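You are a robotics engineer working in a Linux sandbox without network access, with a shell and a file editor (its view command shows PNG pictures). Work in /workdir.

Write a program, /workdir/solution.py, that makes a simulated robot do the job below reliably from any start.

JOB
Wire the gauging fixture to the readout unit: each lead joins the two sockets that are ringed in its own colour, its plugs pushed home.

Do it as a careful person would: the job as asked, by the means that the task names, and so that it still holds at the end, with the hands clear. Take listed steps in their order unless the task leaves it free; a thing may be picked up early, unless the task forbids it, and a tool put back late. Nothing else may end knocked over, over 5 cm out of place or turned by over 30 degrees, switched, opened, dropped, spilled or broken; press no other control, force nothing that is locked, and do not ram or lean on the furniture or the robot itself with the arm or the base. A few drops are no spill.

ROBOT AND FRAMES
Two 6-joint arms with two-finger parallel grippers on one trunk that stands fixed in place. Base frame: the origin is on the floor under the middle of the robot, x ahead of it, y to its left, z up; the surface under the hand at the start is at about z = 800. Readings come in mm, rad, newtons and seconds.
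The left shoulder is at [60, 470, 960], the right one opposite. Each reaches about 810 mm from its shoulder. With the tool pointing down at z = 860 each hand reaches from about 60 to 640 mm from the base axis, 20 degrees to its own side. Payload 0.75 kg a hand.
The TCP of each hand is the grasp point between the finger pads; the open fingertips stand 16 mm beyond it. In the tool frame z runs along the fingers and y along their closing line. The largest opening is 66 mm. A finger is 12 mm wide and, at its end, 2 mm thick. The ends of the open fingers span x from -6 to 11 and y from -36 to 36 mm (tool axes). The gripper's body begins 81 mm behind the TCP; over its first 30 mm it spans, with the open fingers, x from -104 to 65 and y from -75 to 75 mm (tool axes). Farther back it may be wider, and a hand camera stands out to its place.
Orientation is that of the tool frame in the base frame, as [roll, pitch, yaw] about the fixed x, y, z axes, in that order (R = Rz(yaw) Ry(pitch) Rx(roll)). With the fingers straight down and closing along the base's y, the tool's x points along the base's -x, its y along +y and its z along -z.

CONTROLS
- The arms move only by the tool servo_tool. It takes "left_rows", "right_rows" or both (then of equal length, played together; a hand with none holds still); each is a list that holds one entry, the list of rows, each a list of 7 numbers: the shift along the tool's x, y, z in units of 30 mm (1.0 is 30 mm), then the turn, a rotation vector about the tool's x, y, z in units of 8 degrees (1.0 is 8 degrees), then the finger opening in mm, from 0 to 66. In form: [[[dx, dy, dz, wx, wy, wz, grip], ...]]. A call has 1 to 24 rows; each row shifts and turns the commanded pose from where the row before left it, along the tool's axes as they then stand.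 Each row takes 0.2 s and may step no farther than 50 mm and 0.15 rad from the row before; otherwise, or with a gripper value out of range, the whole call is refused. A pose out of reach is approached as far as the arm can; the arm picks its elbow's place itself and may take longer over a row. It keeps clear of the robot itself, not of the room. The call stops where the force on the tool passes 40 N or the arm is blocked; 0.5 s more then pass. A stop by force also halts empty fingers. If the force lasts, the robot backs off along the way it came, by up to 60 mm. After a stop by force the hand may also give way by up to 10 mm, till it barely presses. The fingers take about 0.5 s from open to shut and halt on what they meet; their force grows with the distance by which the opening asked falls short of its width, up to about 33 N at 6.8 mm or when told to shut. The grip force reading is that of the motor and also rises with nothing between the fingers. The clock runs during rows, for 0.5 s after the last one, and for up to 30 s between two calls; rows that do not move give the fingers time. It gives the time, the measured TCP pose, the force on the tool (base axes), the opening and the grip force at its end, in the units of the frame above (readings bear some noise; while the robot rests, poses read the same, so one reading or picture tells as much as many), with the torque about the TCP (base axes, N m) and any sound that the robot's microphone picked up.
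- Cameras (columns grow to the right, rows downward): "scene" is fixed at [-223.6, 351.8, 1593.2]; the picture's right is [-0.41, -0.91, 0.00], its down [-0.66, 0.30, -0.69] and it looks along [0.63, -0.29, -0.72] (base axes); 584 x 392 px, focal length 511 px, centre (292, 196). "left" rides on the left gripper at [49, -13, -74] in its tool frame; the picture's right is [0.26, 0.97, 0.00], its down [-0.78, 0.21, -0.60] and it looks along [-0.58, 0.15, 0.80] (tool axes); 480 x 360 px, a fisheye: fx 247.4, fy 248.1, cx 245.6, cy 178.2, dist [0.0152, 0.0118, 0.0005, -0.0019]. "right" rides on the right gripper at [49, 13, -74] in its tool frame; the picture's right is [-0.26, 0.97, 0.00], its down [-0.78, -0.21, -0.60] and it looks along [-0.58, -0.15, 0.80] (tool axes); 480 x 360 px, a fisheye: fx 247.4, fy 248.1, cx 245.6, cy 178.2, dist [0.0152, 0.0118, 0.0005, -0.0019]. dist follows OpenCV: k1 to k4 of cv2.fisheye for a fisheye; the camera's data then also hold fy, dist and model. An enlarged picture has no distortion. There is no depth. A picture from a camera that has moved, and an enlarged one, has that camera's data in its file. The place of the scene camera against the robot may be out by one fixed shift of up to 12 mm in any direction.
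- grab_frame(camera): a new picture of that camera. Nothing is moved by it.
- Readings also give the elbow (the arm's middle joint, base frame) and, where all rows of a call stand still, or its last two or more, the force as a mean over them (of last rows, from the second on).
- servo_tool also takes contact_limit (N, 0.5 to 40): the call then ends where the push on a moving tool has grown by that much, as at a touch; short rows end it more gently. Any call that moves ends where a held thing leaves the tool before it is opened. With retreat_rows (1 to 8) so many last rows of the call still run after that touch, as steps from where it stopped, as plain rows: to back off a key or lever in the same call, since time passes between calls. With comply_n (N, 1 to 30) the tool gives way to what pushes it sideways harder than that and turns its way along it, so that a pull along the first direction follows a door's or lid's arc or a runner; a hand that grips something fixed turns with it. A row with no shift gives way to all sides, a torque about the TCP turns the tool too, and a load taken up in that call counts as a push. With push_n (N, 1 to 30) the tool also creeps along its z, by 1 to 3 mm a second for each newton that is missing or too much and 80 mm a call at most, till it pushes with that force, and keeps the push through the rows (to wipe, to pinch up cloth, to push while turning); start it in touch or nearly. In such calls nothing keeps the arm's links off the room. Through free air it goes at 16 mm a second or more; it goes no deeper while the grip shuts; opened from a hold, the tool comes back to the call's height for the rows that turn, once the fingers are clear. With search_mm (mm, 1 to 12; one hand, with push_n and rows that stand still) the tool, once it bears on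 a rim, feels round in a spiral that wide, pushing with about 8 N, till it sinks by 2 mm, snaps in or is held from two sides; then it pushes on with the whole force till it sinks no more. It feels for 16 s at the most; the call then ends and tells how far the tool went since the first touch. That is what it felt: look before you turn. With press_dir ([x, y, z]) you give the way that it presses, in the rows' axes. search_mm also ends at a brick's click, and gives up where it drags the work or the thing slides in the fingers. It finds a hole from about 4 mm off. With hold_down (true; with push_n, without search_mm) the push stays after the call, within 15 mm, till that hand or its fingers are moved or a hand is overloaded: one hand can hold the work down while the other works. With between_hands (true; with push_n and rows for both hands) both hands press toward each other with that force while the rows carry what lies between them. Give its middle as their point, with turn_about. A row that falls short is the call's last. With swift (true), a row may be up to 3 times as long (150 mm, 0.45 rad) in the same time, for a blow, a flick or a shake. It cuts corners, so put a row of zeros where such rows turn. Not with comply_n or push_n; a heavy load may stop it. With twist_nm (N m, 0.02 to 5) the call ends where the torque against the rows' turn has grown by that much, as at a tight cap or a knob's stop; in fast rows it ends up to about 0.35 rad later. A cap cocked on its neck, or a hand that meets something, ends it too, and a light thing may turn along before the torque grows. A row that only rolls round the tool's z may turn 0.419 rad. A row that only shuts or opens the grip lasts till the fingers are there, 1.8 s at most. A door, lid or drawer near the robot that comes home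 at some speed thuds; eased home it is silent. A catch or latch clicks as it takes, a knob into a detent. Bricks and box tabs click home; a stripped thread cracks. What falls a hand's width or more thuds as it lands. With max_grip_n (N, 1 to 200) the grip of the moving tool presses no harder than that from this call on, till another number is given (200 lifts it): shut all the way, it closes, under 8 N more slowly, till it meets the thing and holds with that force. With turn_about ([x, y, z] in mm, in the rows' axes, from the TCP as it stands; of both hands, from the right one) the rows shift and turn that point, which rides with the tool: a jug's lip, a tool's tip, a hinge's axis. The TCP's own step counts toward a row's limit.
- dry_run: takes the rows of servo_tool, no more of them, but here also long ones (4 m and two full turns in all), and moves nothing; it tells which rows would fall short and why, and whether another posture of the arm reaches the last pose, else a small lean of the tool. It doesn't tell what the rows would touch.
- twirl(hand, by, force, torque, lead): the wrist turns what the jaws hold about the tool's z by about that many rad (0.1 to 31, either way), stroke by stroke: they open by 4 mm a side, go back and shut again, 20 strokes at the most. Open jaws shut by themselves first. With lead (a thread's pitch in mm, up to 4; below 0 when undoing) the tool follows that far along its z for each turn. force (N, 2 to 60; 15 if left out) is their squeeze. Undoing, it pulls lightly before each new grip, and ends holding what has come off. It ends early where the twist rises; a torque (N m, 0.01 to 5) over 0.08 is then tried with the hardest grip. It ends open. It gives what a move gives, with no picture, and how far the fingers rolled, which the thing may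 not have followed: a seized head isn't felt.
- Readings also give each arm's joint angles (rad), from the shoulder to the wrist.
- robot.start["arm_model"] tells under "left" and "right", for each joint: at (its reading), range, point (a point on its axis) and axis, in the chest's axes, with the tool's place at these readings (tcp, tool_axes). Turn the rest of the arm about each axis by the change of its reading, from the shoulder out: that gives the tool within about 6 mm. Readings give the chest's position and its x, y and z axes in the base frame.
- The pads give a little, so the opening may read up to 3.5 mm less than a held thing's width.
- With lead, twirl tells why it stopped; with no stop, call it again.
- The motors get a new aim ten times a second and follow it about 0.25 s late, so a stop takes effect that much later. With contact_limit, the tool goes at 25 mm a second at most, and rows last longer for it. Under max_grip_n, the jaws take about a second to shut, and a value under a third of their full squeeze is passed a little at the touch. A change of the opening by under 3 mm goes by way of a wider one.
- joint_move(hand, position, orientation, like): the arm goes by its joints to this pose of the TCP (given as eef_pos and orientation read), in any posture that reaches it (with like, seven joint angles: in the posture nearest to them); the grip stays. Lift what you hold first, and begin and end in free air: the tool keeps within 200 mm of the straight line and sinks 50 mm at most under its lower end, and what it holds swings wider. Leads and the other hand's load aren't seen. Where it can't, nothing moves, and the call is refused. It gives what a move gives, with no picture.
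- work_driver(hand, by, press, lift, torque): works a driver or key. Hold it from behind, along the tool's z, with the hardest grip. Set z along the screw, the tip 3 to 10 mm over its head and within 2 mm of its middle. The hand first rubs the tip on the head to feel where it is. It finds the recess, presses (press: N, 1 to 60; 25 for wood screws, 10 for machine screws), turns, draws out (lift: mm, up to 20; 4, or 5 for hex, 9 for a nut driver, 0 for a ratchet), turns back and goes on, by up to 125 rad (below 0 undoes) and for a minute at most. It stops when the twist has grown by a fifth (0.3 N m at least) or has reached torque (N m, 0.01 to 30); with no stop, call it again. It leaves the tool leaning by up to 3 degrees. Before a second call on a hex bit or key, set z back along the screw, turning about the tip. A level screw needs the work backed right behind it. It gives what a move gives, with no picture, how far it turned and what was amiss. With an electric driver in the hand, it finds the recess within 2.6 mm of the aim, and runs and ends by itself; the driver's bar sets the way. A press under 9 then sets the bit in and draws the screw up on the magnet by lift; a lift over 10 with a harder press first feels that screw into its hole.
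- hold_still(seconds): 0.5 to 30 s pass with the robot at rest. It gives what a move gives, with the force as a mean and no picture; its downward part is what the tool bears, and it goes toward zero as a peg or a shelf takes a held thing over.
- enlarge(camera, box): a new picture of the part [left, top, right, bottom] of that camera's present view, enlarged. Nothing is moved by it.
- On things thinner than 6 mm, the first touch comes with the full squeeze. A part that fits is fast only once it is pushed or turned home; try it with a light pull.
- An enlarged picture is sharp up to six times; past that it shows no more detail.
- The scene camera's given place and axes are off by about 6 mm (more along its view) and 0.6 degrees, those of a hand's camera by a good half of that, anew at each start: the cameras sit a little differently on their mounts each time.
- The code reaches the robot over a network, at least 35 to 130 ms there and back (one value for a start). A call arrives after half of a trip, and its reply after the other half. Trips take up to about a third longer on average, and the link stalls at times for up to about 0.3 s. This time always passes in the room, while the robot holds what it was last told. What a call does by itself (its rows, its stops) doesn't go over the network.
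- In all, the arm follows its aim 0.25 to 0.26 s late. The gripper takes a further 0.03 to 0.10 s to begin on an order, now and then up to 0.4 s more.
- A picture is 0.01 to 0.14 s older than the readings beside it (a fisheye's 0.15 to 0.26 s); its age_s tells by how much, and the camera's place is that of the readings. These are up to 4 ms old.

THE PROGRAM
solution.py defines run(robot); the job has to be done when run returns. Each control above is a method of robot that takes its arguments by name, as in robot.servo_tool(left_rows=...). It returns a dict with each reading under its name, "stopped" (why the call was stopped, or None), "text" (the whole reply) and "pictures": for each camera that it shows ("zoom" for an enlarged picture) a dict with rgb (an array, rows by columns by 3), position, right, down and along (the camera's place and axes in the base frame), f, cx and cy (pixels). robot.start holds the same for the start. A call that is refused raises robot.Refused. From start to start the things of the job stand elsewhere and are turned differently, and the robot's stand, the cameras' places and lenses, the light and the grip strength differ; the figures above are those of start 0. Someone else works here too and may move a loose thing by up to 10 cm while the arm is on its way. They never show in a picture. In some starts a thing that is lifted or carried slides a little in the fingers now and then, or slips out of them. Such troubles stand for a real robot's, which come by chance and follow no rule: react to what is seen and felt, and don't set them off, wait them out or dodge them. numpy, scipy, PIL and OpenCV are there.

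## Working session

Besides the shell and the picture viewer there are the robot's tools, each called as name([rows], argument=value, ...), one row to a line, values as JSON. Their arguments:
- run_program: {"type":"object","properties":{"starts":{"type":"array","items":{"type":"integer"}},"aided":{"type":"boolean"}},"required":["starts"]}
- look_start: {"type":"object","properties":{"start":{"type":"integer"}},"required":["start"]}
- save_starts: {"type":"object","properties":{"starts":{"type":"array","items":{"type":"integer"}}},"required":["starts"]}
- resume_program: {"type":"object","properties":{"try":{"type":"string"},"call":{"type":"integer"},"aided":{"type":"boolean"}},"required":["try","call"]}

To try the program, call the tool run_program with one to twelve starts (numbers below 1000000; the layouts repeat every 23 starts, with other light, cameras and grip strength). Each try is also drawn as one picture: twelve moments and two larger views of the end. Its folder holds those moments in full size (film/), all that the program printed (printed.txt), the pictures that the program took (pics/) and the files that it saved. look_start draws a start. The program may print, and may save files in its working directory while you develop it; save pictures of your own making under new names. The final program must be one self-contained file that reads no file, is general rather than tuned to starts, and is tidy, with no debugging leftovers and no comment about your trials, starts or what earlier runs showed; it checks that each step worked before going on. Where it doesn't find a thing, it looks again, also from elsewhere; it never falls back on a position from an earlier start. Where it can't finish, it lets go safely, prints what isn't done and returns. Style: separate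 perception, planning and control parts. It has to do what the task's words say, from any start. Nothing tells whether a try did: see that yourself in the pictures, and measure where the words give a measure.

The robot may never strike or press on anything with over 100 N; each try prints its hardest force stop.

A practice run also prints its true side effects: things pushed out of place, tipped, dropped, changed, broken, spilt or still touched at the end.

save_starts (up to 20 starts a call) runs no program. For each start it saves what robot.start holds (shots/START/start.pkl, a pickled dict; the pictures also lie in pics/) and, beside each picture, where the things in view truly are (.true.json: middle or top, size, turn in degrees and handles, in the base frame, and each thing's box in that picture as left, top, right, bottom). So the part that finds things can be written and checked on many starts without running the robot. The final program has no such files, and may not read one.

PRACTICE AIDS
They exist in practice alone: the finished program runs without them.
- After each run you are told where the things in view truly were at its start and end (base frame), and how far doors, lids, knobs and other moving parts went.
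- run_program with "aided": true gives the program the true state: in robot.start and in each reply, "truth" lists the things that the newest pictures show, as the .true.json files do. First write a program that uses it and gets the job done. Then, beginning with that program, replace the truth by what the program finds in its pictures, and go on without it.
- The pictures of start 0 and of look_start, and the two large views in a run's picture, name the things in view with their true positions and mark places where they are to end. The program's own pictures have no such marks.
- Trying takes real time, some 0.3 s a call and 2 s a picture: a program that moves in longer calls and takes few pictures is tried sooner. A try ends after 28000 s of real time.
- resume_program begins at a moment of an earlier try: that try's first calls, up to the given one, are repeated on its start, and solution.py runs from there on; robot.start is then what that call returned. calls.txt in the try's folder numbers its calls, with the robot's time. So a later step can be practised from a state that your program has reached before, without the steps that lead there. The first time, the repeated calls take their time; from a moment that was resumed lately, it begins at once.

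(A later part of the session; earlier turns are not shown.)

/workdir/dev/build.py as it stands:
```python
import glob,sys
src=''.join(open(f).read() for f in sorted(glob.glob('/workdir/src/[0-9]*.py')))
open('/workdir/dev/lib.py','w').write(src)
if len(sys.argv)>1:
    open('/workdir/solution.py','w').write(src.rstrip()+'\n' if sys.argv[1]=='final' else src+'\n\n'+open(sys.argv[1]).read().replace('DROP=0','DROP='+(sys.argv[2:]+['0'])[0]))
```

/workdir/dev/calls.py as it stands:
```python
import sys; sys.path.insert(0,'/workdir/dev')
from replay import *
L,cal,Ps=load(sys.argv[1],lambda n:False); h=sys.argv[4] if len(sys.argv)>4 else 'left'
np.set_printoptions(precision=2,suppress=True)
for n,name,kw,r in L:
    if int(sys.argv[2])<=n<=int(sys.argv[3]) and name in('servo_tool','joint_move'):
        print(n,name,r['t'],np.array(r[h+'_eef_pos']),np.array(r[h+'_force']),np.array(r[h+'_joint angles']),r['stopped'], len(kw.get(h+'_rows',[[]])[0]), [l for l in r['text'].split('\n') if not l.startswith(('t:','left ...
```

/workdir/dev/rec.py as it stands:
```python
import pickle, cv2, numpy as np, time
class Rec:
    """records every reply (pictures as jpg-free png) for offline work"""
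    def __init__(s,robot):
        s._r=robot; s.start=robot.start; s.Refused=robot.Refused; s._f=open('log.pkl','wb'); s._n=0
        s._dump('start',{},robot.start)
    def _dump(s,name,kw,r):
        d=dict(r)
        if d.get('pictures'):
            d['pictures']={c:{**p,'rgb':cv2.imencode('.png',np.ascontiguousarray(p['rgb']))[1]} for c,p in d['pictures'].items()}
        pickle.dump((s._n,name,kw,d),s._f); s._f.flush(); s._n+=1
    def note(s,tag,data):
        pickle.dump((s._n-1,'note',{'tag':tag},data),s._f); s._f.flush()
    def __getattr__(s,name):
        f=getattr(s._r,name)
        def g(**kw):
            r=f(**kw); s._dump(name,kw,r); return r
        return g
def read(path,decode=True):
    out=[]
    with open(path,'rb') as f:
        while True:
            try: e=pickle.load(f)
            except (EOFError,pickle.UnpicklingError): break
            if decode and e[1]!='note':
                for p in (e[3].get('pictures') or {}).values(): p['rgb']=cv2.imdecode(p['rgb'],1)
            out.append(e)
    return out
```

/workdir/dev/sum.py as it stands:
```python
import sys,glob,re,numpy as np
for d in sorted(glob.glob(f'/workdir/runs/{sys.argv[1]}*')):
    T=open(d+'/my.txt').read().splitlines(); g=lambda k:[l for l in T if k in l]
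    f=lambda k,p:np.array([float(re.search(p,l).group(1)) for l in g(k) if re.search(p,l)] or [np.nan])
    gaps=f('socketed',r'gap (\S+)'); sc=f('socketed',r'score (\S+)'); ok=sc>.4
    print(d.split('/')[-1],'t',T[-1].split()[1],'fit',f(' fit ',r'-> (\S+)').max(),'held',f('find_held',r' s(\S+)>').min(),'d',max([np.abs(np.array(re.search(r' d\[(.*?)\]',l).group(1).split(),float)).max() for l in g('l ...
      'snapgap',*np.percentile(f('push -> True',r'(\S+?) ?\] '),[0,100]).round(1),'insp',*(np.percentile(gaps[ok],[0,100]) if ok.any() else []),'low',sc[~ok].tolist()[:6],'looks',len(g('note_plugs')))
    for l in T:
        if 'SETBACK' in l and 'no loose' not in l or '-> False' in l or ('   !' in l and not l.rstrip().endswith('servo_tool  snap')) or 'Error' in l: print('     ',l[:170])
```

run_program(starts=[579,602,625,648,580,581,593,590])

```text
start 579: the program ran to its end; ended at 631 s after 296 calls; force stops 0; side effects: none; picture: runs/033_start579/film.png
truly, at the start (base frame, mm): green lead middle [363.0, 123.0, 802.0]; green plug middle [362.0, 372.0, 806.0], turned -1.0 degrees; green plug middle [356.0, -125.0, 806.0], turned 179.0 degrees; red lead middle [398.0, 226.0, 797.0]; red plug middle [474.0, 444.0, 807.0], turned -8.0 degrees; red plug middle [296.0, 93.0, 701.0], turned 136.0 degrees; blue lead middle [409.0, 97.0, 802.0]; blue plug middle [408.0, 342.0, 806.0], turned -6.0 degrees; blue plug middle [419.0, -147.0, 806.0], turned 177.0 degrees; yellow lead middle [403.0, 37.0, 805.0]; yellow plug middle [383.0, 269.0, 807.0], turned 15.0 degrees; yellow plug middle [364.0, -202.0, 806.0], turned 170.0 degrees; dial arm middle [688.0, 316.0, 925.0], turned to -0.0 degrees (shut 0.0, open 100.0); drill bush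 middle [434.0, -240.0, 815.0], turned -90.0 degrees; drill bush middle [470.0, -240.0, 815.0], turned -90.0 degrees; thumb nut middle [373.0, -280.0, 807.0], turned -90.0 degrees
truly, at the end (base frame, mm): green lead middle [456.0, 84.0, 853.0]; green plug middle [528.0, 235.0, 881.0], turned 19.0 degrees; green plug middle [478.0, -75.0, 830.0], turned -90.0 degrees; red lead middle [459.0, 149.0, 850.0]; red plug middle [528.0, 315.0, 881.0], turned 11.0 degrees; red plug middle [478.0, -35.0, 830.0], turned -90.0 degrees; blue lead middle [483.0, 117.0, 849.0]; blue plug middle [528.0, 195.0, 881.0], turned 15.0 degrees; blue plug middle [478.0, 5.0, 830.0], turned -96.0 degrees; yellow lead middle [494.0, 136.0, 855.0]; yellow plug middle [528.0, 275.0, 881.0], turned -170.0 degrees; yellow plug middle [478.0, 45.0, 830.0], turned -89.0 degrees; shaft blank middle [374.0, -480.0, 819.0], turned 90.0 degrees; bush plate middle [438.0, -480.0, 806.0], turned -89.0 degrees; vee block middle [432.0, -685.0, 815.0], turned -12.0 degrees; thumb nut middle [373.0, -280.0, 807.0], turned -90.0 degrees
truly, parts that move: dial arm turns from 0 (shut) to 100 (open) degrees: -0 at the start, -0 to -0 on the way, -0 at the end; dial needle turns from 0 (shut) to 576 (open) degrees: -0.1 at the start, -0.1 to -0.1 on the way, -0.1 at the end; dial plunger slides from 0 (shut) to 8 (open) mm: -0 at the start, -0 to -0 on the way, -0 at the end; right bench drawer slides from 0 (shut) to 340 (open) mm: 0 at the start, 0 to 0 on the way, 0 at the end
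All four leads are connected.

start 602: the program ran to its end; ended at 623 s after 295 calls; force stops 0; side effects: none; picture: runs/033_start602/film.png
truly, at the start (base frame, mm): green lead middle [363.0, 123.0, 802.0]; green plug middle [362.0, 372.0, 806.0], turned -1.0 degrees; green plug middle [356.0, -125.0, 806.0], turned 179.0 degrees; red lead middle [398.0, 226.0, 797.0]; red plug middle [474.0, 444.0, 807.0], turned -8.0 degrees; red plug middle [296.0, 93.0, 701.0], turned 136.0 degrees; blue lead middle [409.0, 97.0, 802.0]; blue plug middle [408.0, 342.0, 806.0], turned -6.0 degrees; blue plug middle [419.0, -147.0, 806.0], turned 177.0 degrees; yellow lead middle [403.0, 37.0, 805.0]; yellow plug middle [383.0, 269.0, 807.0], turned 15.0 degrees; yellow plug middle [364.0, -202.0, 806.0], turned 170.0 degrees; drill bush middle [434.0, -240.0, 815.0], turned -90.0 degrees; dial arm middle [688.0, 316.0, 925.0], turned to -0.0 degrees (shut 0.0, open 100.0); thumb nut middle [373.0, -280.0, 807.0], turned -90.0 degrees; drill bush middle [470.0, -240.0, 815.0], turned -90.0 degrees
truly, at the end (base frame, mm): green lead middle [472.0, 85.0, 864.0]; green plug middle [528.0, 235.0, 881.0], turned 17.0 degrees; green plug middle [478.0, -75.0, 830.0], turned -91.0 degrees; red lead middle [450.0, 147.0, 852.0]; red plug middle [528.0, 314.0, 881.0], turned -3.0 degrees; red plug middle [478.0, -35.0, 830.0], turned -90.0 degrees; blue lead middle [466.0, 112.0, 844.0]; blue plug middle [529.0, 195.0, 882.0], turned -76.0 degrees; blue plug middle [478.0, 5.0, 830.0], turned -91.0 degrees; yellow lead middle [450.0, 149.0, 836.0]; yellow plug middle [528.0, 274.0, 882.0], turned 6.0 degrees; yellow plug middle [478.0, 45.0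, 830.0], turned -89.0 degrees; shaft blank middle [374.0, -480.0, 819.0], turned 90.0 degrees; bush plate middle [438.0, -480.0, 806.0], turned -89.0 degrees; vee block middle [432.0, -685.0, 815.0], turned -12.0 degrees; thumb nut middle [373.0, -280.0, 807.0], turned -90.0 degrees
truly, parts that move: dial arm turns from 0 (shut) to 100 (open) degrees: -0 at the start, -0 to -0 on the way, -0 at the end; dial needle turns from 0 (shut) to 576 (open) degrees: -0.1 at the start, -0.1 to -0.1 on the way, -0.1 at the end; dial plunger slides from 0 (shut) to 8 (open) mm: -0 at the start, -0 to -0 on the way, -0 at the end; right bench drawer slides from 0 (shut) to 340 (open) mm: 0 at the start, 0 to 0 on the way, 0 at the end
All four leads are connected.

start 625: the program ran to its end; ended at 614 s after 304 calls; force stops 0; side effects: none; picture: runs/033_start625/film.png
truly, at the start (base frame, mm): green lead middle [363.0, 123.0, 802.0]; green plug middle [362.0, 372.0, 806.0], turned -1.0 degrees; green plug middle [356.0, -125.0, 806.0], turned 179.0 degrees; red lead middle [398.0, 226.0, 797.0]; red plug middle [474.0, 444.0, 807.0], turned -8.0 degrees; red plug middle [296.0, 93.0, 701.0], turned 136.0 degrees; blue lead middle [409.0, 97.0, 802.0]; blue plug middle [408.0, 342.0, 806.0], turned -6.0 degrees; blue plug middle [419.0, -147.0, 806.0], turned 177.0 degrees; yellow lead middle [403.0, 37.0, 805.0]; yellow plug middle [383.0, 269.0, 807.0], turned 15.0 degrees; yellow plug middle [364.0, -202.0, 806.0], turned 170.0 degrees; drill bush middle [434.0, -240.0, 815.0], turned -90.0 degrees; thumb nut middle [373.0, -280.0, 807.0], turned -90.0 degrees; dial arm middle [688.0, 316.0, 925.0], turned to -0.0 degrees (shut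 0.0, open 100.0); drill bush middle [470.0, -240.0, 815.0], turned -90.0 degrees
truly, at the end (base frame, mm): green lead middle [466.0, 85.0, 860.0]; green plug middle [528.0, 235.0, 881.0], turned 14.0 degrees; green plug middle [478.0, -75.0, 830.0], turned -94.0 degrees; red lead middle [444.0, 143.0, 861.0]; red plug middle [528.0, 315.0, 881.0], turned 12.0 degrees; red plug middle [478.0, -35.0, 830.0], turned -90.0 degrees; blue lead middle [443.0, 125.0, 848.0]; blue plug middle [528.0, 195.0, 881.0], turned -68.0 degrees; blue plug middle [478.0, 5.0, 830.0], turned -97.0 degrees; yellow lead middle [491.0, 132.0, 857.0]; yellow plug middle [528.0, 275.0, 881.0], turned -165.0 degrees; yellow plug middle [478.0, 45.0, 830.0], turned -87.0 degrees; shaft blank middle [374.0, -480.0, 819.0], turned 90.0 degrees; bush plate middle [438.0, -480.0, 806.0], turned -89.0 degrees; vee block middle [432.0, -685.0, 815.0], turned -12.0 degrees; thumb nut middle [373.0, -280.0, 807.0], turned -90.0 degrees
truly, parts that move: dial arm turns from 0 (shut) to 100 (open) degrees: -0 at the start, -0 to -0 on the way, -0 at the end; dial needle turns from 0 (shut) to 576 (open) degrees: -0.1 at the start, -0.1 to -0.1 on the way, -0.1 at the end; dial plunger slides from 0 (shut) to 8 (open) mm: -0 at the start, -0 to -0 on the way, -0 at the end; right bench drawer slides from 0 (shut) to 340 (open) mm: 0 at the start, 0 to 0 on the way, 0 at the end
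All four leads are connected.

start 648: the program ran to its end; ended at 608 s after 290 calls; force stops 0; side effects: none; picture: runs/033_start648/film.png
truly, at the start (base frame, mm): green lead middle [363.0, 123.0, 802.0]; green plug middle [362.0, 372.0, 806.0], turned -1.0 degrees; green plug middle [356.0, -125.0, 806.0], turned 179.0 degrees; red lead middle [398.0, 226.0, 797.0]; red plug middle [474.0, 444.0, 807.0], turned -8.0 degrees; red plug middle [296.0, 93.0, 701.0], turned 137.0 degrees; blue lead middle [409.0, 97.0, 802.0]; blue plug middle [408.0, 342.0, 806.0], turned -6.0 degrees; blue plug middle [419.0, -147.0, 806.0], turned 177.0 degrees; yellow lead middle [403.0, 37.0, 805.0]; yellow plug middle [383.0, 269.0, 807.0], turned 15.0 degrees; yellow plug middle [364.0, -202.0, 806.0], turned 170.0 degrees; drill bush middle [434.0, -240.0, 815.0], turned -90.0 degrees; drill bush middle [470.0, -240.0, 815.0], turned -90.0 degrees; thumb nut middle [373.0, -280.0, 807.0], turned -90.0 degrees; drill bush middle [434.0, -276.0, 815.0], turned -90.0 degrees
truly, at the end (base frame, mm): green lead middle [470.0, 85.0, 863.0]; green plug middle [528.0, 235.0, 881.0], turned 17.0 degrees; green plug middle [478.0, -75.0, 830.0], turned -91.0 degrees; red lead middle [451.0, 148.0, 855.0]; red plug middle [528.0, 315.0, 881.0], turned 15.0 degrees; red plug middle [478.0, -35.0, 830.0], turned -84.0 degrees; blue lead middle [468.0, 114.0, 846.0]; blue plug middle [528.0, 195.0, 881.0], turned -53.0 degrees; blue plug middle [477.0, 5.0, 831.0], turned -74.0 degrees; yellow lead middle [450.0, 150.0, 835.0]; yellow plug middle [528.0, 275.0, 881.0], turned 5.0 degrees; yellow plug middle [478.0, 45.0, 830.0], turned -86.0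 degrees; shaft blank middle [374.0, -480.0, 819.0], turned 90.0 degrees; bush plate middle [438.0, -480.0, 806.0], turned -88.0 degrees; vee block middle [432.0, -685.0, 815.0], turned -12.0 degrees; thumb nut middle [373.0, -280.0, 807.0], turned -90.0 degrees
truly, parts that move: dial needle turns from 0 (shut) to 576 (open) degrees: -0.1 at the start, -0.1 to -0.1 on the way, -0.1 at the end; dial arm turns from 0 (shut) to 100 (open) degrees: -0 at the start, -0 to -0 on the way, -0 at the end; dial plunger slides from 0 (shut) to 8 (open) mm: -0 at the start, -0 to -0 on the way, -0 at the end; right bench drawer slides from 0 (shut) to 340 (open) mm: 0 at the start, 0 to 0 on the way, 0 at the end
All four leads are connected.

start 580: the program ran to its end; ended at 471 s after 243 calls; force stops 0; side effects: none; picture: runs/033_start580/film.png
truly, at the start (base frame, mm): green lead middle [260.0, 21.0, 802.0]; green plug middle [255.0, 270.0, 806.0], turned 0.0 degrees; green plug middle [258.0, -227.0, 806.0], turned -180.0 degrees; red lead middle [295.0, 20.0, 803.0]; red plug middle [292.0, 264.0, 806.0], turned 0.0 degrees; red plug middle [292.0, -224.0, 806.0], turned 180.0 degrees; blue lead middle [325.0, 20.0, 803.0]; blue plug middle [321.0, 269.0, 806.0], turned 0.0 degrees; blue plug middle [321.0, -229.0, 806.0], turned 180.0 degrees; yellow lead middle [362.0, 54.0, 803.0]; yellow plug middle [357.0, 298.0, 806.0], turned 0.0 degrees; yellow plug middle [360.0, -189.0, 806.0], turned -180.0 degrees; drill bush middle [334.0, -340.0, 815.0], turned -90.0 degrees; drill bush middle [370.0, -340.0, 815.0], turned -90.0 degrees; dial arm middle [588.0, 216.0, 925.0], turned to -0.0 degrees (shut 0.0, open 100.0); drill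 bush middle [406.0, -340.0, 815.0], turned -90.0 degrees
truly, at the end (base frame, mm): green lead middle [362.0, -14.0, 861.0]; green plug middle [428.0, 135.0, 881.0], turned -53.0 degrees; green plug middle [378.0, -175.0, 830.0], turned -91.0 degrees; red lead middle [359.0, 38.0, 863.0]; red plug middle [428.0, 214.0, 881.0], turned -52.0 degrees; red plug middle [378.0, -135.0, 830.0], turned -91.0 degrees; blue lead middle [370.0, -2.0, 846.0]; blue plug middle [428.0, 95.0, 881.0], turned -17.0 degrees; blue plug middle [378.0, -95.0, 830.0], turned -89.0 degrees; yellow lead middle [387.0, 54.0, 876.0]; yellow plug middle [428.0, 175.0, 881.0], turned -14.0 degrees; yellow plug middle [378.0, -55.0, 830.0], turned 117.0 degrees; shaft blank middle [274.0, -580.0, 819.0], turned 90.0 degrees; bush plate middle [338.0, -580.0, 806.0], turned -89.0 degrees; drill bush middle [334.0, -376.0, 815.0], turned -90.0 degrees; drill bush middle [370.0, -376.0, 815.0], turned -90.0 degrees
truly, parts that move: dial arm turns from 0 (shut) to 100 (open) degrees: -0 at the start, -0 to -0 on the way, -0 at the end; dial needle turns from 0 (shut) to 576 (open) degrees: -0.1 at the start, -0.1 to -0.1 on the way, -0.1 at the end; dial plunger slides from 0 (shut) to 8 (open) mm: -0 at the start, -0 to -0 on the way, -0 at the end
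All four leads are connected.

start 581: the program ran to its end; ended at 493 s after 256 calls; force stops 0; side effects: none; picture: runs/033_start581/film.png
truly, at the start (base frame, mm): green lead middle [275.0, -59.0, 802.0]; green plug middle [260.0, 189.0, 806.0], turned 3.0 degrees; green plug middle [286.0, -307.0, 806.0], turned -176.0 degrees; red lead middle [300.0, 20.0, 803.0]; red plug middle [292.0, 264.0, 806.0], turned 0.0 degrees; red plug middle [311.0, -224.0, 806.0], turned -178.0 degrees; blue lead middle [325.0, 20.0, 803.0]; blue plug middle [323.0, 269.0, 806.0], turned 180.0 degrees; blue plug middle [325.0, -229.0, 806.0], turned 1.0 degrees; yellow lead middle [366.0, 11.0, 803.0]; yellow plug middle [365.0, 255.0, 806.0], turned -1.0 degrees; yellow plug middle [359.0, -233.0, 806.0], turned 179.0 degrees; drill bush middle [334.0, -340.0, 815.0], turned -90.0 degrees; drill bush middle [370.0, -340.0, 815.0], turned -90.0 degrees; drill bush middle [406.0, -340.0, 815.0], turned -90.0 degrees; drill bush middle [334.0, -376.0, 815.0], turned -90.0 degrees
truly, at the end (base frame, mm): green lead middle [345.0, -26.0, 860.0]; green plug middle [427.0, 135.0, 881.0], turned -40.0 degrees; green plug middle [378.0, -175.0, 830.0], turned -87.0 degrees; red lead middle [361.0, 46.0, 838.0]; red plug middle [428.0, 215.0, 881.0], turned -68.0 degrees; red plug middle [378.0, -135.0, 830.0], turned -90.0 degrees; blue lead middle [354.0, 1.0, 853.0]; blue plug middle [428.0, 95.0, 881.0], turned 0.0 degrees; blue plug middle [378.0, -95.0, 830.0], turned 92.0 degrees; yellow lead middle [380.0, 57.0, 848.0]; yellow plug middle [428.0, 175.0, 881.0], turned 48.0 degrees; yellow plug middle [378.0, -55.0, 830.0], turned -102.0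 degrees; shaft blank middle [274.0, -580.0, 819.0], turned 90.0 degrees; bush plate middle [338.0, -580.0, 806.0], turned -88.0 degrees; drill bush middle [334.0, -376.0, 815.0], turned -90.0 degrees; drill bush middle [370.0, -376.0, 815.0], turned -90.0 degrees
truly, parts that move: dial arm turns from 0 (shut) to 100 (open) degrees: -0 at the start, -0 to -0 on the way, -0 at the end; dial plunger slides from 0 (shut) to 8 (open) mm: -0 at the start, -0 to -0 on the way, -0 at the end; dial needle turns from 0 (shut) to 576 (open) degrees: -0.1 at the start, -0.1 to -0.1 on the way, -0.1 at the end; lid of the gauge case turns from 0 (shut) to 105 (open) degrees: -0 at the start, -0 to -0 on the way, -0 at the end
All four leads are connected.

start 593: the program ran to its end; ended at 551 s after 277 calls; force stops 0; side effects: none; picture: runs/033_start593/film.png
truly, at the start (base frame, mm): green lead middle [316.0, -80.0, 802.0]; green plug middle [313.0, 169.0, 806.0], turned 0.0 degrees; green plug middle [313.0, -329.0, 806.0], turned 180.0 degrees; red lead middle [345.0, -80.0, 803.0]; red plug middle [342.0, 164.0, 806.0], turned 0.0 degrees; red plug middle [342.0, -324.0, 806.0], turned 180.0 degrees; blue lead middle [375.0, -80.0, 803.0]; blue plug middle [371.0, 169.0, 806.0], turned 0.0 degrees; blue plug middle [371.0, -329.0, 806.0], turned 180.0 degrees; yellow lead middle [418.0, -101.0, 803.0]; yellow plug middle [414.0, 143.0, 806.0], turned 0.0 degrees; yellow plug middle [414.0, -345.0, 806.0], turned 180.0 degrees; dial arm middle [638.0, 116.0, 925.0], turned to -0.0 degrees (shut 0.0, open 100.0); drill bush middle [384.0, -440.0, 815.0], turned -90.0 degrees; drill bush middle [420.0, -440.0, 815.0], turned -90.0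 degrees; drill bush middle [384.0, -476.0, 815.0], turned -90.0 degrees
truly, at the end (base frame, mm): green lead middle [442.0, -120.0, 869.0]; green plug middle [478.0, 35.0, 881.0], turned -12.0 degrees; green plug middle [428.0, -275.0, 830.0], turned 93.0 degrees; red lead middle [413.0, -55.0, 833.0]; red plug middle [478.0, 116.0, 882.0], turned -67.0 degrees; red plug middle [428.0, -235.0, 830.0], turned 91.0 degrees; blue lead middle [416.0, -85.0, 845.0]; blue plug middle [477.0, -5.0, 882.0], turned 82.0 degrees; blue plug middle [428.0, -195.0, 830.0], turned -90.0 degrees; yellow lead middle [429.0, -38.0, 855.0]; yellow plug middle [479.0, 75.0, 881.0], turned 104.0 degrees; yellow plug middle [428.0, -155.0, 830.0], turned -86.0 degrees; drill bush middle [384.0, -476.0, 815.0], turned -90.0 degrees; thumb nut middle [323.0, -480.0, 807.0], turned -90.0 degrees; drill bush middle [384.0, -440.0, 815.0], turned -90.0 degrees; drill bush middle [420.0, -476.0, 815.0], turned -90.0 degrees
truly, parts that move: dial arm turns from 0 (shut) to 100 (open) degrees: -0 at the start, -0 to -0 on the way, -0 at the end; dial needle turns from 0 (shut) to 576 (open) degrees: -0.1 at the start, -0.1 to -0.1 on the way, -0.1 at the end; dial plunger slides from 0 (shut) to 8 (open) mm: -0 at the start, -0 to -0 on the way, -0 at the end; right bench drawer slides from 0 (shut) to 340 (open) mm: 0 at the start, 0 to 0 on the way, 0 at the end
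yellow at the fixture: a move was stopped: stopped in row 8 (left hand): the arm was blocked; the commanded pose is now the measured one
All four leads are connected.

start 590: the program ran to its end; ended at 544 s after 283 calls; force stops 0; side effects: none; picture: runs/033_start590/film.png
truly, at the start (base frame, mm): green lead middle [320.0, 129.0, 802.0]; green plug middle [322.0, 378.0, 806.0], turned -1.0 degrees; green plug middle [311.0, -120.0, 806.0], turned 179.0 degrees; red lead middle [338.0, 56.0, 803.0]; red plug middle [336.0, 299.0, 806.0], turned 0.0 degrees; red plug middle [333.0, -188.0, 806.0], turned 180.0 degrees; blue lead middle [375.0, 70.0, 803.0]; blue plug middle [371.0, 319.0, 806.0], turned 0.0 degrees; blue plug middle [371.0, -179.0, 806.0], turned 180.0 degrees; yellow lead middle [416.0, 64.0, 803.0]; yellow plug middle [407.0, 308.0, 806.0], turned 1.0 degrees; yellow plug middle [417.0, -180.0, 806.0], turned -179.0 degrees; drill bush middle [384.0, -290.0, 815.0], turned -90.0 degrees; drill bush middle [420.0, -290.0, 815.0], turned -90.0 degrees; drill bush middle [456.0, -290.0, 815.0], turned -90.0 degrees; drill bush middle [384.0, -326.0, 815.0], turned -90.0 degrees
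truly, at the end (base frame, mm): green lead middle [409.0, 35.0, 854.0]; green plug middle [478.0, 184.0, 881.0], turned -57.0 degrees; green plug middle [428.0, -125.0, 830.0], turned -87.0 degrees; red lead middle [405.0, 84.0, 864.0]; red plug middle [478.0, 264.0, 882.0], turned -54.0 degrees; red plug middle [428.0, -85.0, 830.0], turned -89.0 degrees; blue lead middle [440.0, 36.0, 849.0]; blue plug middle [478.0, 145.0, 881.0], turned -21.0 degrees; blue plug middle [428.0, -45.0, 830.0], turned -86.0 degrees; yellow lead middle [446.0, 89.0, 862.0]; yellow plug middle [478.0, 224.0, 882.0], turned 36.0 degrees; yellow plug middle [428.0, -5.0, 830.0], turned 89.0 degrees; shaft blank middle [324.0, -530.0, 819.0], turned 90.0 degrees; bush plate middle [388.0, -530.0, 806.0], turned -89.0 degrees; drill bush middle [384.0, -326.0, 815.0], turned -90.0 degrees; thumb nut middle [323.0, -330.0, 807.0], turned -90.0 degrees
truly, parts that move: dial arm turns from 0 (shut) to 100 (open) degrees: -0 at the start, -0 to -0 on the way, -0 at the end; dial needle turns from 0 (shut) to 576 (open) degrees: -0.1 at the start, -0.1 to -0.1 on the way, -0.1 at the end; dial plunger slides from 0 (shut) to 8 (open) mm: -0 at the start, -0 to -0 on the way, -0 at the end
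All four leads are connected.
```

```bash
cd /workdir && python dev/build.py final && cp solution.py dev/fallback.py && mkdir -p dev/v5 && cp src/*.py dev/v5/ && python dev/sum.py 033 | cut -c1-220; grep -n -B6 -A6 'blocked' runs/033_start593/my.txt | grep -v press | cut -c1-170 | head -20
```

```text
033_start579 t 630.7 fit 0.27 held 0.82 d 0.7 snapgap -1.5 -0.8 insp 0.0 0.5 low [] looks 35
033_start580 t 471.2 fit 0.36 held 0.96 d 0.9 snapgap -0.4 1.1 insp 0.1 0.5 low [] looks 16
033_start581 t 492.8 fit 0.35 held 0.78 d 0.8 snapgap -11.3 -0.9 insp -0.3 0.3 low [] looks 20
033_start590 t 543.8 fit 0.26 held 0.82 d 1.2 snapgap 0.5 1.1 insp 0.1 1.1 low [] looks 16
      189 365.9 push -> False [-2. -3.  3.]  w11.6
      195 381.4    ! servo_tool out of reach 
      197 382.4    ! servo_tool out of reach 
      197 382.4 enter -> False [-3.9 -0.9 41.3]  w11.6
033_start593 t 551.1 fit 0.41 held 0.88 d 1.9 snapgap -1.0 0.0 insp -0.1 1.2 low [] looks 23
      235 455.9    ! servo_tool stopped in row 8 (left hand): the arm was blocked; the commanded pose is now the measured one 
      235 455.9 line_up SETBACK a move was stopped: stopped in row 8 (left hand): the arm was blocked; the commanded pose is now the measured one
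033_start602 t 623.2 fit 0.3 held 0.82 d 0.7 snapgap -0.7 0.6 insp 0.2 1.2 low [] looks 35
033_start625 t 614.3 fit 0.34 held 0.82 d 0.8 snapgap -1.7 -0.8 insp 0.3 0.8 low [] looks 37
033_start648 t 608.4 fit 0.34 held 0.82 d 1.2 snapgap -1.0 0.9 insp -0.4 0.3 low [] looks 34
133-223 429.8 push -> True [ 0.7  1.5 -0.8] snap w11.4
134-225 432.3 connect fixture green -> None 
135-228 440.9 note_plugs -> [<y [399.2 154.3 807.1] h99 p0 s0.84>] 
136-228 440.9 close_in <y [398.9 154.7 806.8] h98 p-0 s0.93> fixture 21.00 -> [<y [399.2 154.3 807.1] h99 p0 s0.84> <G l o21 lean29 roll12>] 
137-231 444.9 settle -> 0.89 [ 1.1 -0.2 -0.7]
138-233 447.5 take -> None <y [17.3 -1.5 22.5] h-0 p30 s0.84>11.6
139:235 455.9    ! servo_tool stopped in row 8 (left hand): the arm was blocked; the commanded pose is now the measured one 
140:235 455.9 line_up SETBACK a move was stopped: stopped in row 8 (left hand): the arm was blocked; the commanded pose is now the measured one
141-241 471.0 put_down -> None 
142-243 472.9 note_plugs -> [] 
143-244 472.9 note_plugs -> [] 
144-244 472.9 close_in <y [357.8 148.5 808.9] h45 p0 s0.84> fixture 21.00 -> [None None] 
145-248 487.7 note_plugs -> [<y [360.  154.8 806.8] h34 p-1 s0.52>] 
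146-252 502.4 note_plugs -> [<y [358.3 154.  805.4] h34 p-25 s0.64>] 
```

```bash
cd /workdir && python dev/calls.py 033_start593 233 238 left | cut -c1-190; echo; grep -n '' runs/033_start590/my.txt | cut -d: -f2- | awk '$1>=178 && $1<=212' | cut -c1-150; python dev/calls.py 033_start590 189 198 left | cut -c1-250; echo; grep -B12 -e 'push -> True.*-11' runs/033_start581/my.txt | cut -c1-150
```

```text
233 servo_tool 447.5 [410.8 109.2 863.4] [-6.5 11.7  0.7] [ 0.96  0.96  0.    0.8  -0.44  1.8  -0.33] None 3 ["left joints allow a turn about the tool's z of: [2.618, -3.316]"]
234 servo_tool 453.2 [ 505.7   52.4 1039.3] [ 4.3 -6.   5.5] [ 1.02  1.12  0.    0.04 -0.94  1.72  0.67] None 24 ["left joints allow a turn about the tool's z of: [4.363, -1.571]"]
235 servo_tool 455.9 [ 495.1   32.3 1033.4] [ 2.4 -5.3  2.3] [ 1.04  1.12  0.    0.04 -0.89  1.7   0.88] stopped in row 8 (left hand): the arm was blocked; the commanded pose is now the meas
236 servo_tool 461.8 [406.8  71.6 984.6] [  7.  -11.7   0.3] [ 1.08  0.65  0.    0.99 -0.65  1.59 -0.47] None 24 ["left joints allow a turn about the tool's z of: [2.443, -3.491]", 'stops so
237 servo_tool 466.0 [345.4 127.6 864. ] [-0.1 -0.7  2.3] [ 1.11  0.55  0.    1.55 -0.56  1.28 -0.98] None 18 ["left joints allow a turn about the tool's z of: [2.094, -4.014]", 'stops so fa
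238 joint_move 466.8 [344.9 128.2 864.2] [1.4 0.  1.5] [ 1.11  0.55  0.    1.55 -0.56  1.29 -0.98] None 0 ['stops so far: 1']

178 350.3 find_held_plug -> <b [18.4  0.2 20.4] h0 p30 s0.82> 
178 350.3 line_up -> <I <b [18.4  0.2 20.4] h0 p30 s0.82> d[ 0.8 -0.2  0. ] side[-0.41, 0.91, 0.0]> 
179 351.8 settle -> 0.54 [ 0.3 -0.2  1.1]
183 359.2 press -> 1.50 F11.0 [-1.6 -1.7  4.7]  w11.6[-6.2  3.5 12.8]
183 359.2 enter -> True [-1.6 -1.7  4.7]  w11.6
184 360.2 press -> 0.59 F12.0 [-1.6 -2.3  4.1]  w11.6[-5.6  3.6 16.2]
185 361.4 press -> 0.26 F13.0 [-1.5 -3.3  3.8]  w11.6[-0.2  1.8 17.1]
186 362.4 press -> 0.11 F15.0 [-1.7 -3.1  3.7]  w11.6[-2.  -1.3 18.8]
187 363.6 press -> 0.20 F18.0 [-1.6 -3.3  3.5]  w11.6[ 0.1 -0.7 22.3]
188 364.8 press -> 0.52 F21.0 [-1.9 -3.1  3. ]  w11.6[ 0.8 -2.  23.3]
189 365.9 push -> False [-2. -3.  3.]  w11.6
194 379.2 find_held_plug -> <b [18.9  0.1 16.8] h0 p21 s0.98> 
195 381.4    ! servo_tool out of reach 
196 381.4 find_held_plug -> <b [18.7  0.1 16.6] h0 p21 s0.84> 
196 381.4 line_up -> <I <b [18.7  0.1 16.6] h0 p21 s0.84> d[1.2 0.2 0. ] side[-0.59, 0.8, 0.0]> 
197 382.4    ! servo_tool out of reach 
197 382.4 enter -> False [-3.9 -0.9 41.3]  w11.6
204 399.4 find_held_plug -> <b [19.2  0.1 16.1] h0 p18 s1.00> 
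204 399.4 line_up -> <I <b [19.2  0.1 16.1] h0 p18 s1.00> d[0.8 0.1 0. ] side[-0.59, 0.8, 0.0]> 
206 401.8 settle -> 0.97 [ 0.4  0.5 -2.1]
208 404.8    ! servo_tool  snap
208 404.8 press -> 5.36 F11.0 [-1.7  1.2  0.5] snap w11.6[ 3.4 -3.9 11.4]
208 404.8 enter -> True [-1.7  1.2  0.5] snap w11.6
209 406.0 press -> 0.19 F12.0 [-1.5  1.   0.3] snap w11.6[-2.   0.3 17.9]
210 407.2 push -> True [-1.5  0.9  0.5] snap w11.6
212 409.7 connect fixture blue -> None 
189 servo_tool 365.9 [470.4 142.3 894. ] [-1.1  0.2  2.3] [ 0.46  0.41  0.    1.95  1.73  0.61 -2.24] None 3 ["left joints allow a turn about the tool's z of: [0.698, -5.236]"]
190 servo_tool 368.1 [472.4 142.  917.7] [ 0.9 -0.7 -5.4] [ 0.46  0.36  0.    1.93  1.63  0.6  -2.12] None 8 ["left joints allow a turn about the tool's z of: [0.873, -5.061]"]
191 servo_tool 370.3 [401.7 146.  963.2] [ 7.2 -3.2 -2.6] [ 0.55  0.09  0.    2.16  1.65  0.52 -2.07] None 8 ["left joints allow a turn about the tool's z of: [0.873, -5.061]"]
192 servo_tool 375.9 [407.5 191.7 888.9] [-2.2  4.4  1.1] [ 0.81  0.22  0.    1.97 -0.54  0.63  0.68] None 24 ["left joints allow a turn about the tool's z of: [3.665, -2.269]"]
193 servo_tool 379.2 [465.9 135.1 928.3] [ 1.  -0.4  2. ] [ 0.93  0.36  0.    1.93 -1.65  0.68  2.06] None 14 ["left joints allow a turn about the tool's z of: [5.061, -0.873]"]
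195 servo_tool 381.4 [466.5 137.9 932.7] [ 5.3 -5.  -3.3] [ 0.7   0.27  0.    2.12 -3.03  0.41  3.01] None 11 ['left hand out of reach, approached as far as the arm can: row 7 (row 7: joint 4, 6 at its end (1 is at the shoulder); short by 12.0 mm and
197 servo_tool 382.4 [466.  137.5 932.8] [ 2.9 -5.  -3.4] [ 0.7   0.27  0.    2.12 -3.04  0.41  3.01] None 6 ['left hand out of reach, approached as far as the arm can: row 1 (row 1: joint 4, 6 at its end (1 is at the shoulder); short by 17.0 mm and 
198 servo_tool 384.1 [465.8 140.6 956.2] [ 0.6  0.7 -5.2] [ 0.7   0.21  0.    2.11 -3.03  0.34  3.  ] None 6 ["left joints allow a turn about the tool's z of: [5.934, 0.0]"]

235 447.3 take -> None <y [14.9  0.6 22.5] h-0 p31 s0.93>11.5
238 455.4 find_held_plug -> <y [16.7  0.5 23. ] h1 p30 s0.78> 
238 455.4 line_up -> <I <y [16.7  0.5 23. ] h1 p30 s0.78> d[-0.  -0.5  0. ] side[-1.0, 0.09, 0.0]> 
240 461.0 settle -> 0.68 [-0.5 -0.2 -0.6]
242 464.1    ! servo_tool  snap
242 464.1 press -> 6.27 F11.0 [ 0.9  2.  -1.2] snap w11.9[ 1.4 -1.2  9. ]
242 464.1 enter -> True [ 0.9  2.  -1.2] snap w11.9
243 465.2 press -> 0.98 F12.0 [ 0.6  1.3 -2.2] snap w11.9[-0.6  1.2 17.1]
244 466.5 press -> 0.77 F13.0 [ 0.4  0.7 -2.9] snap w11.9[ 3.3 -2.6 17.4]
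245 467.5 press -> 4.16 F15.0 [ 0.9  2.1 -7.1] snap w11.9[ 0.3  1.4 15. ]
246 468.9 press -> 4.12 F18.0 [  0.6   2.5 -11.2] snap w11.9[ 3.9 -3.3 20.7]
247 470.1 press -> 0.64 F21.0 [  0.4   2.5 -11.9] snap w11.9[ 0.5 -1.3 27.9]
248 471.3 push -> True [  0.8   2.5 -11.3] snap w11.9
```

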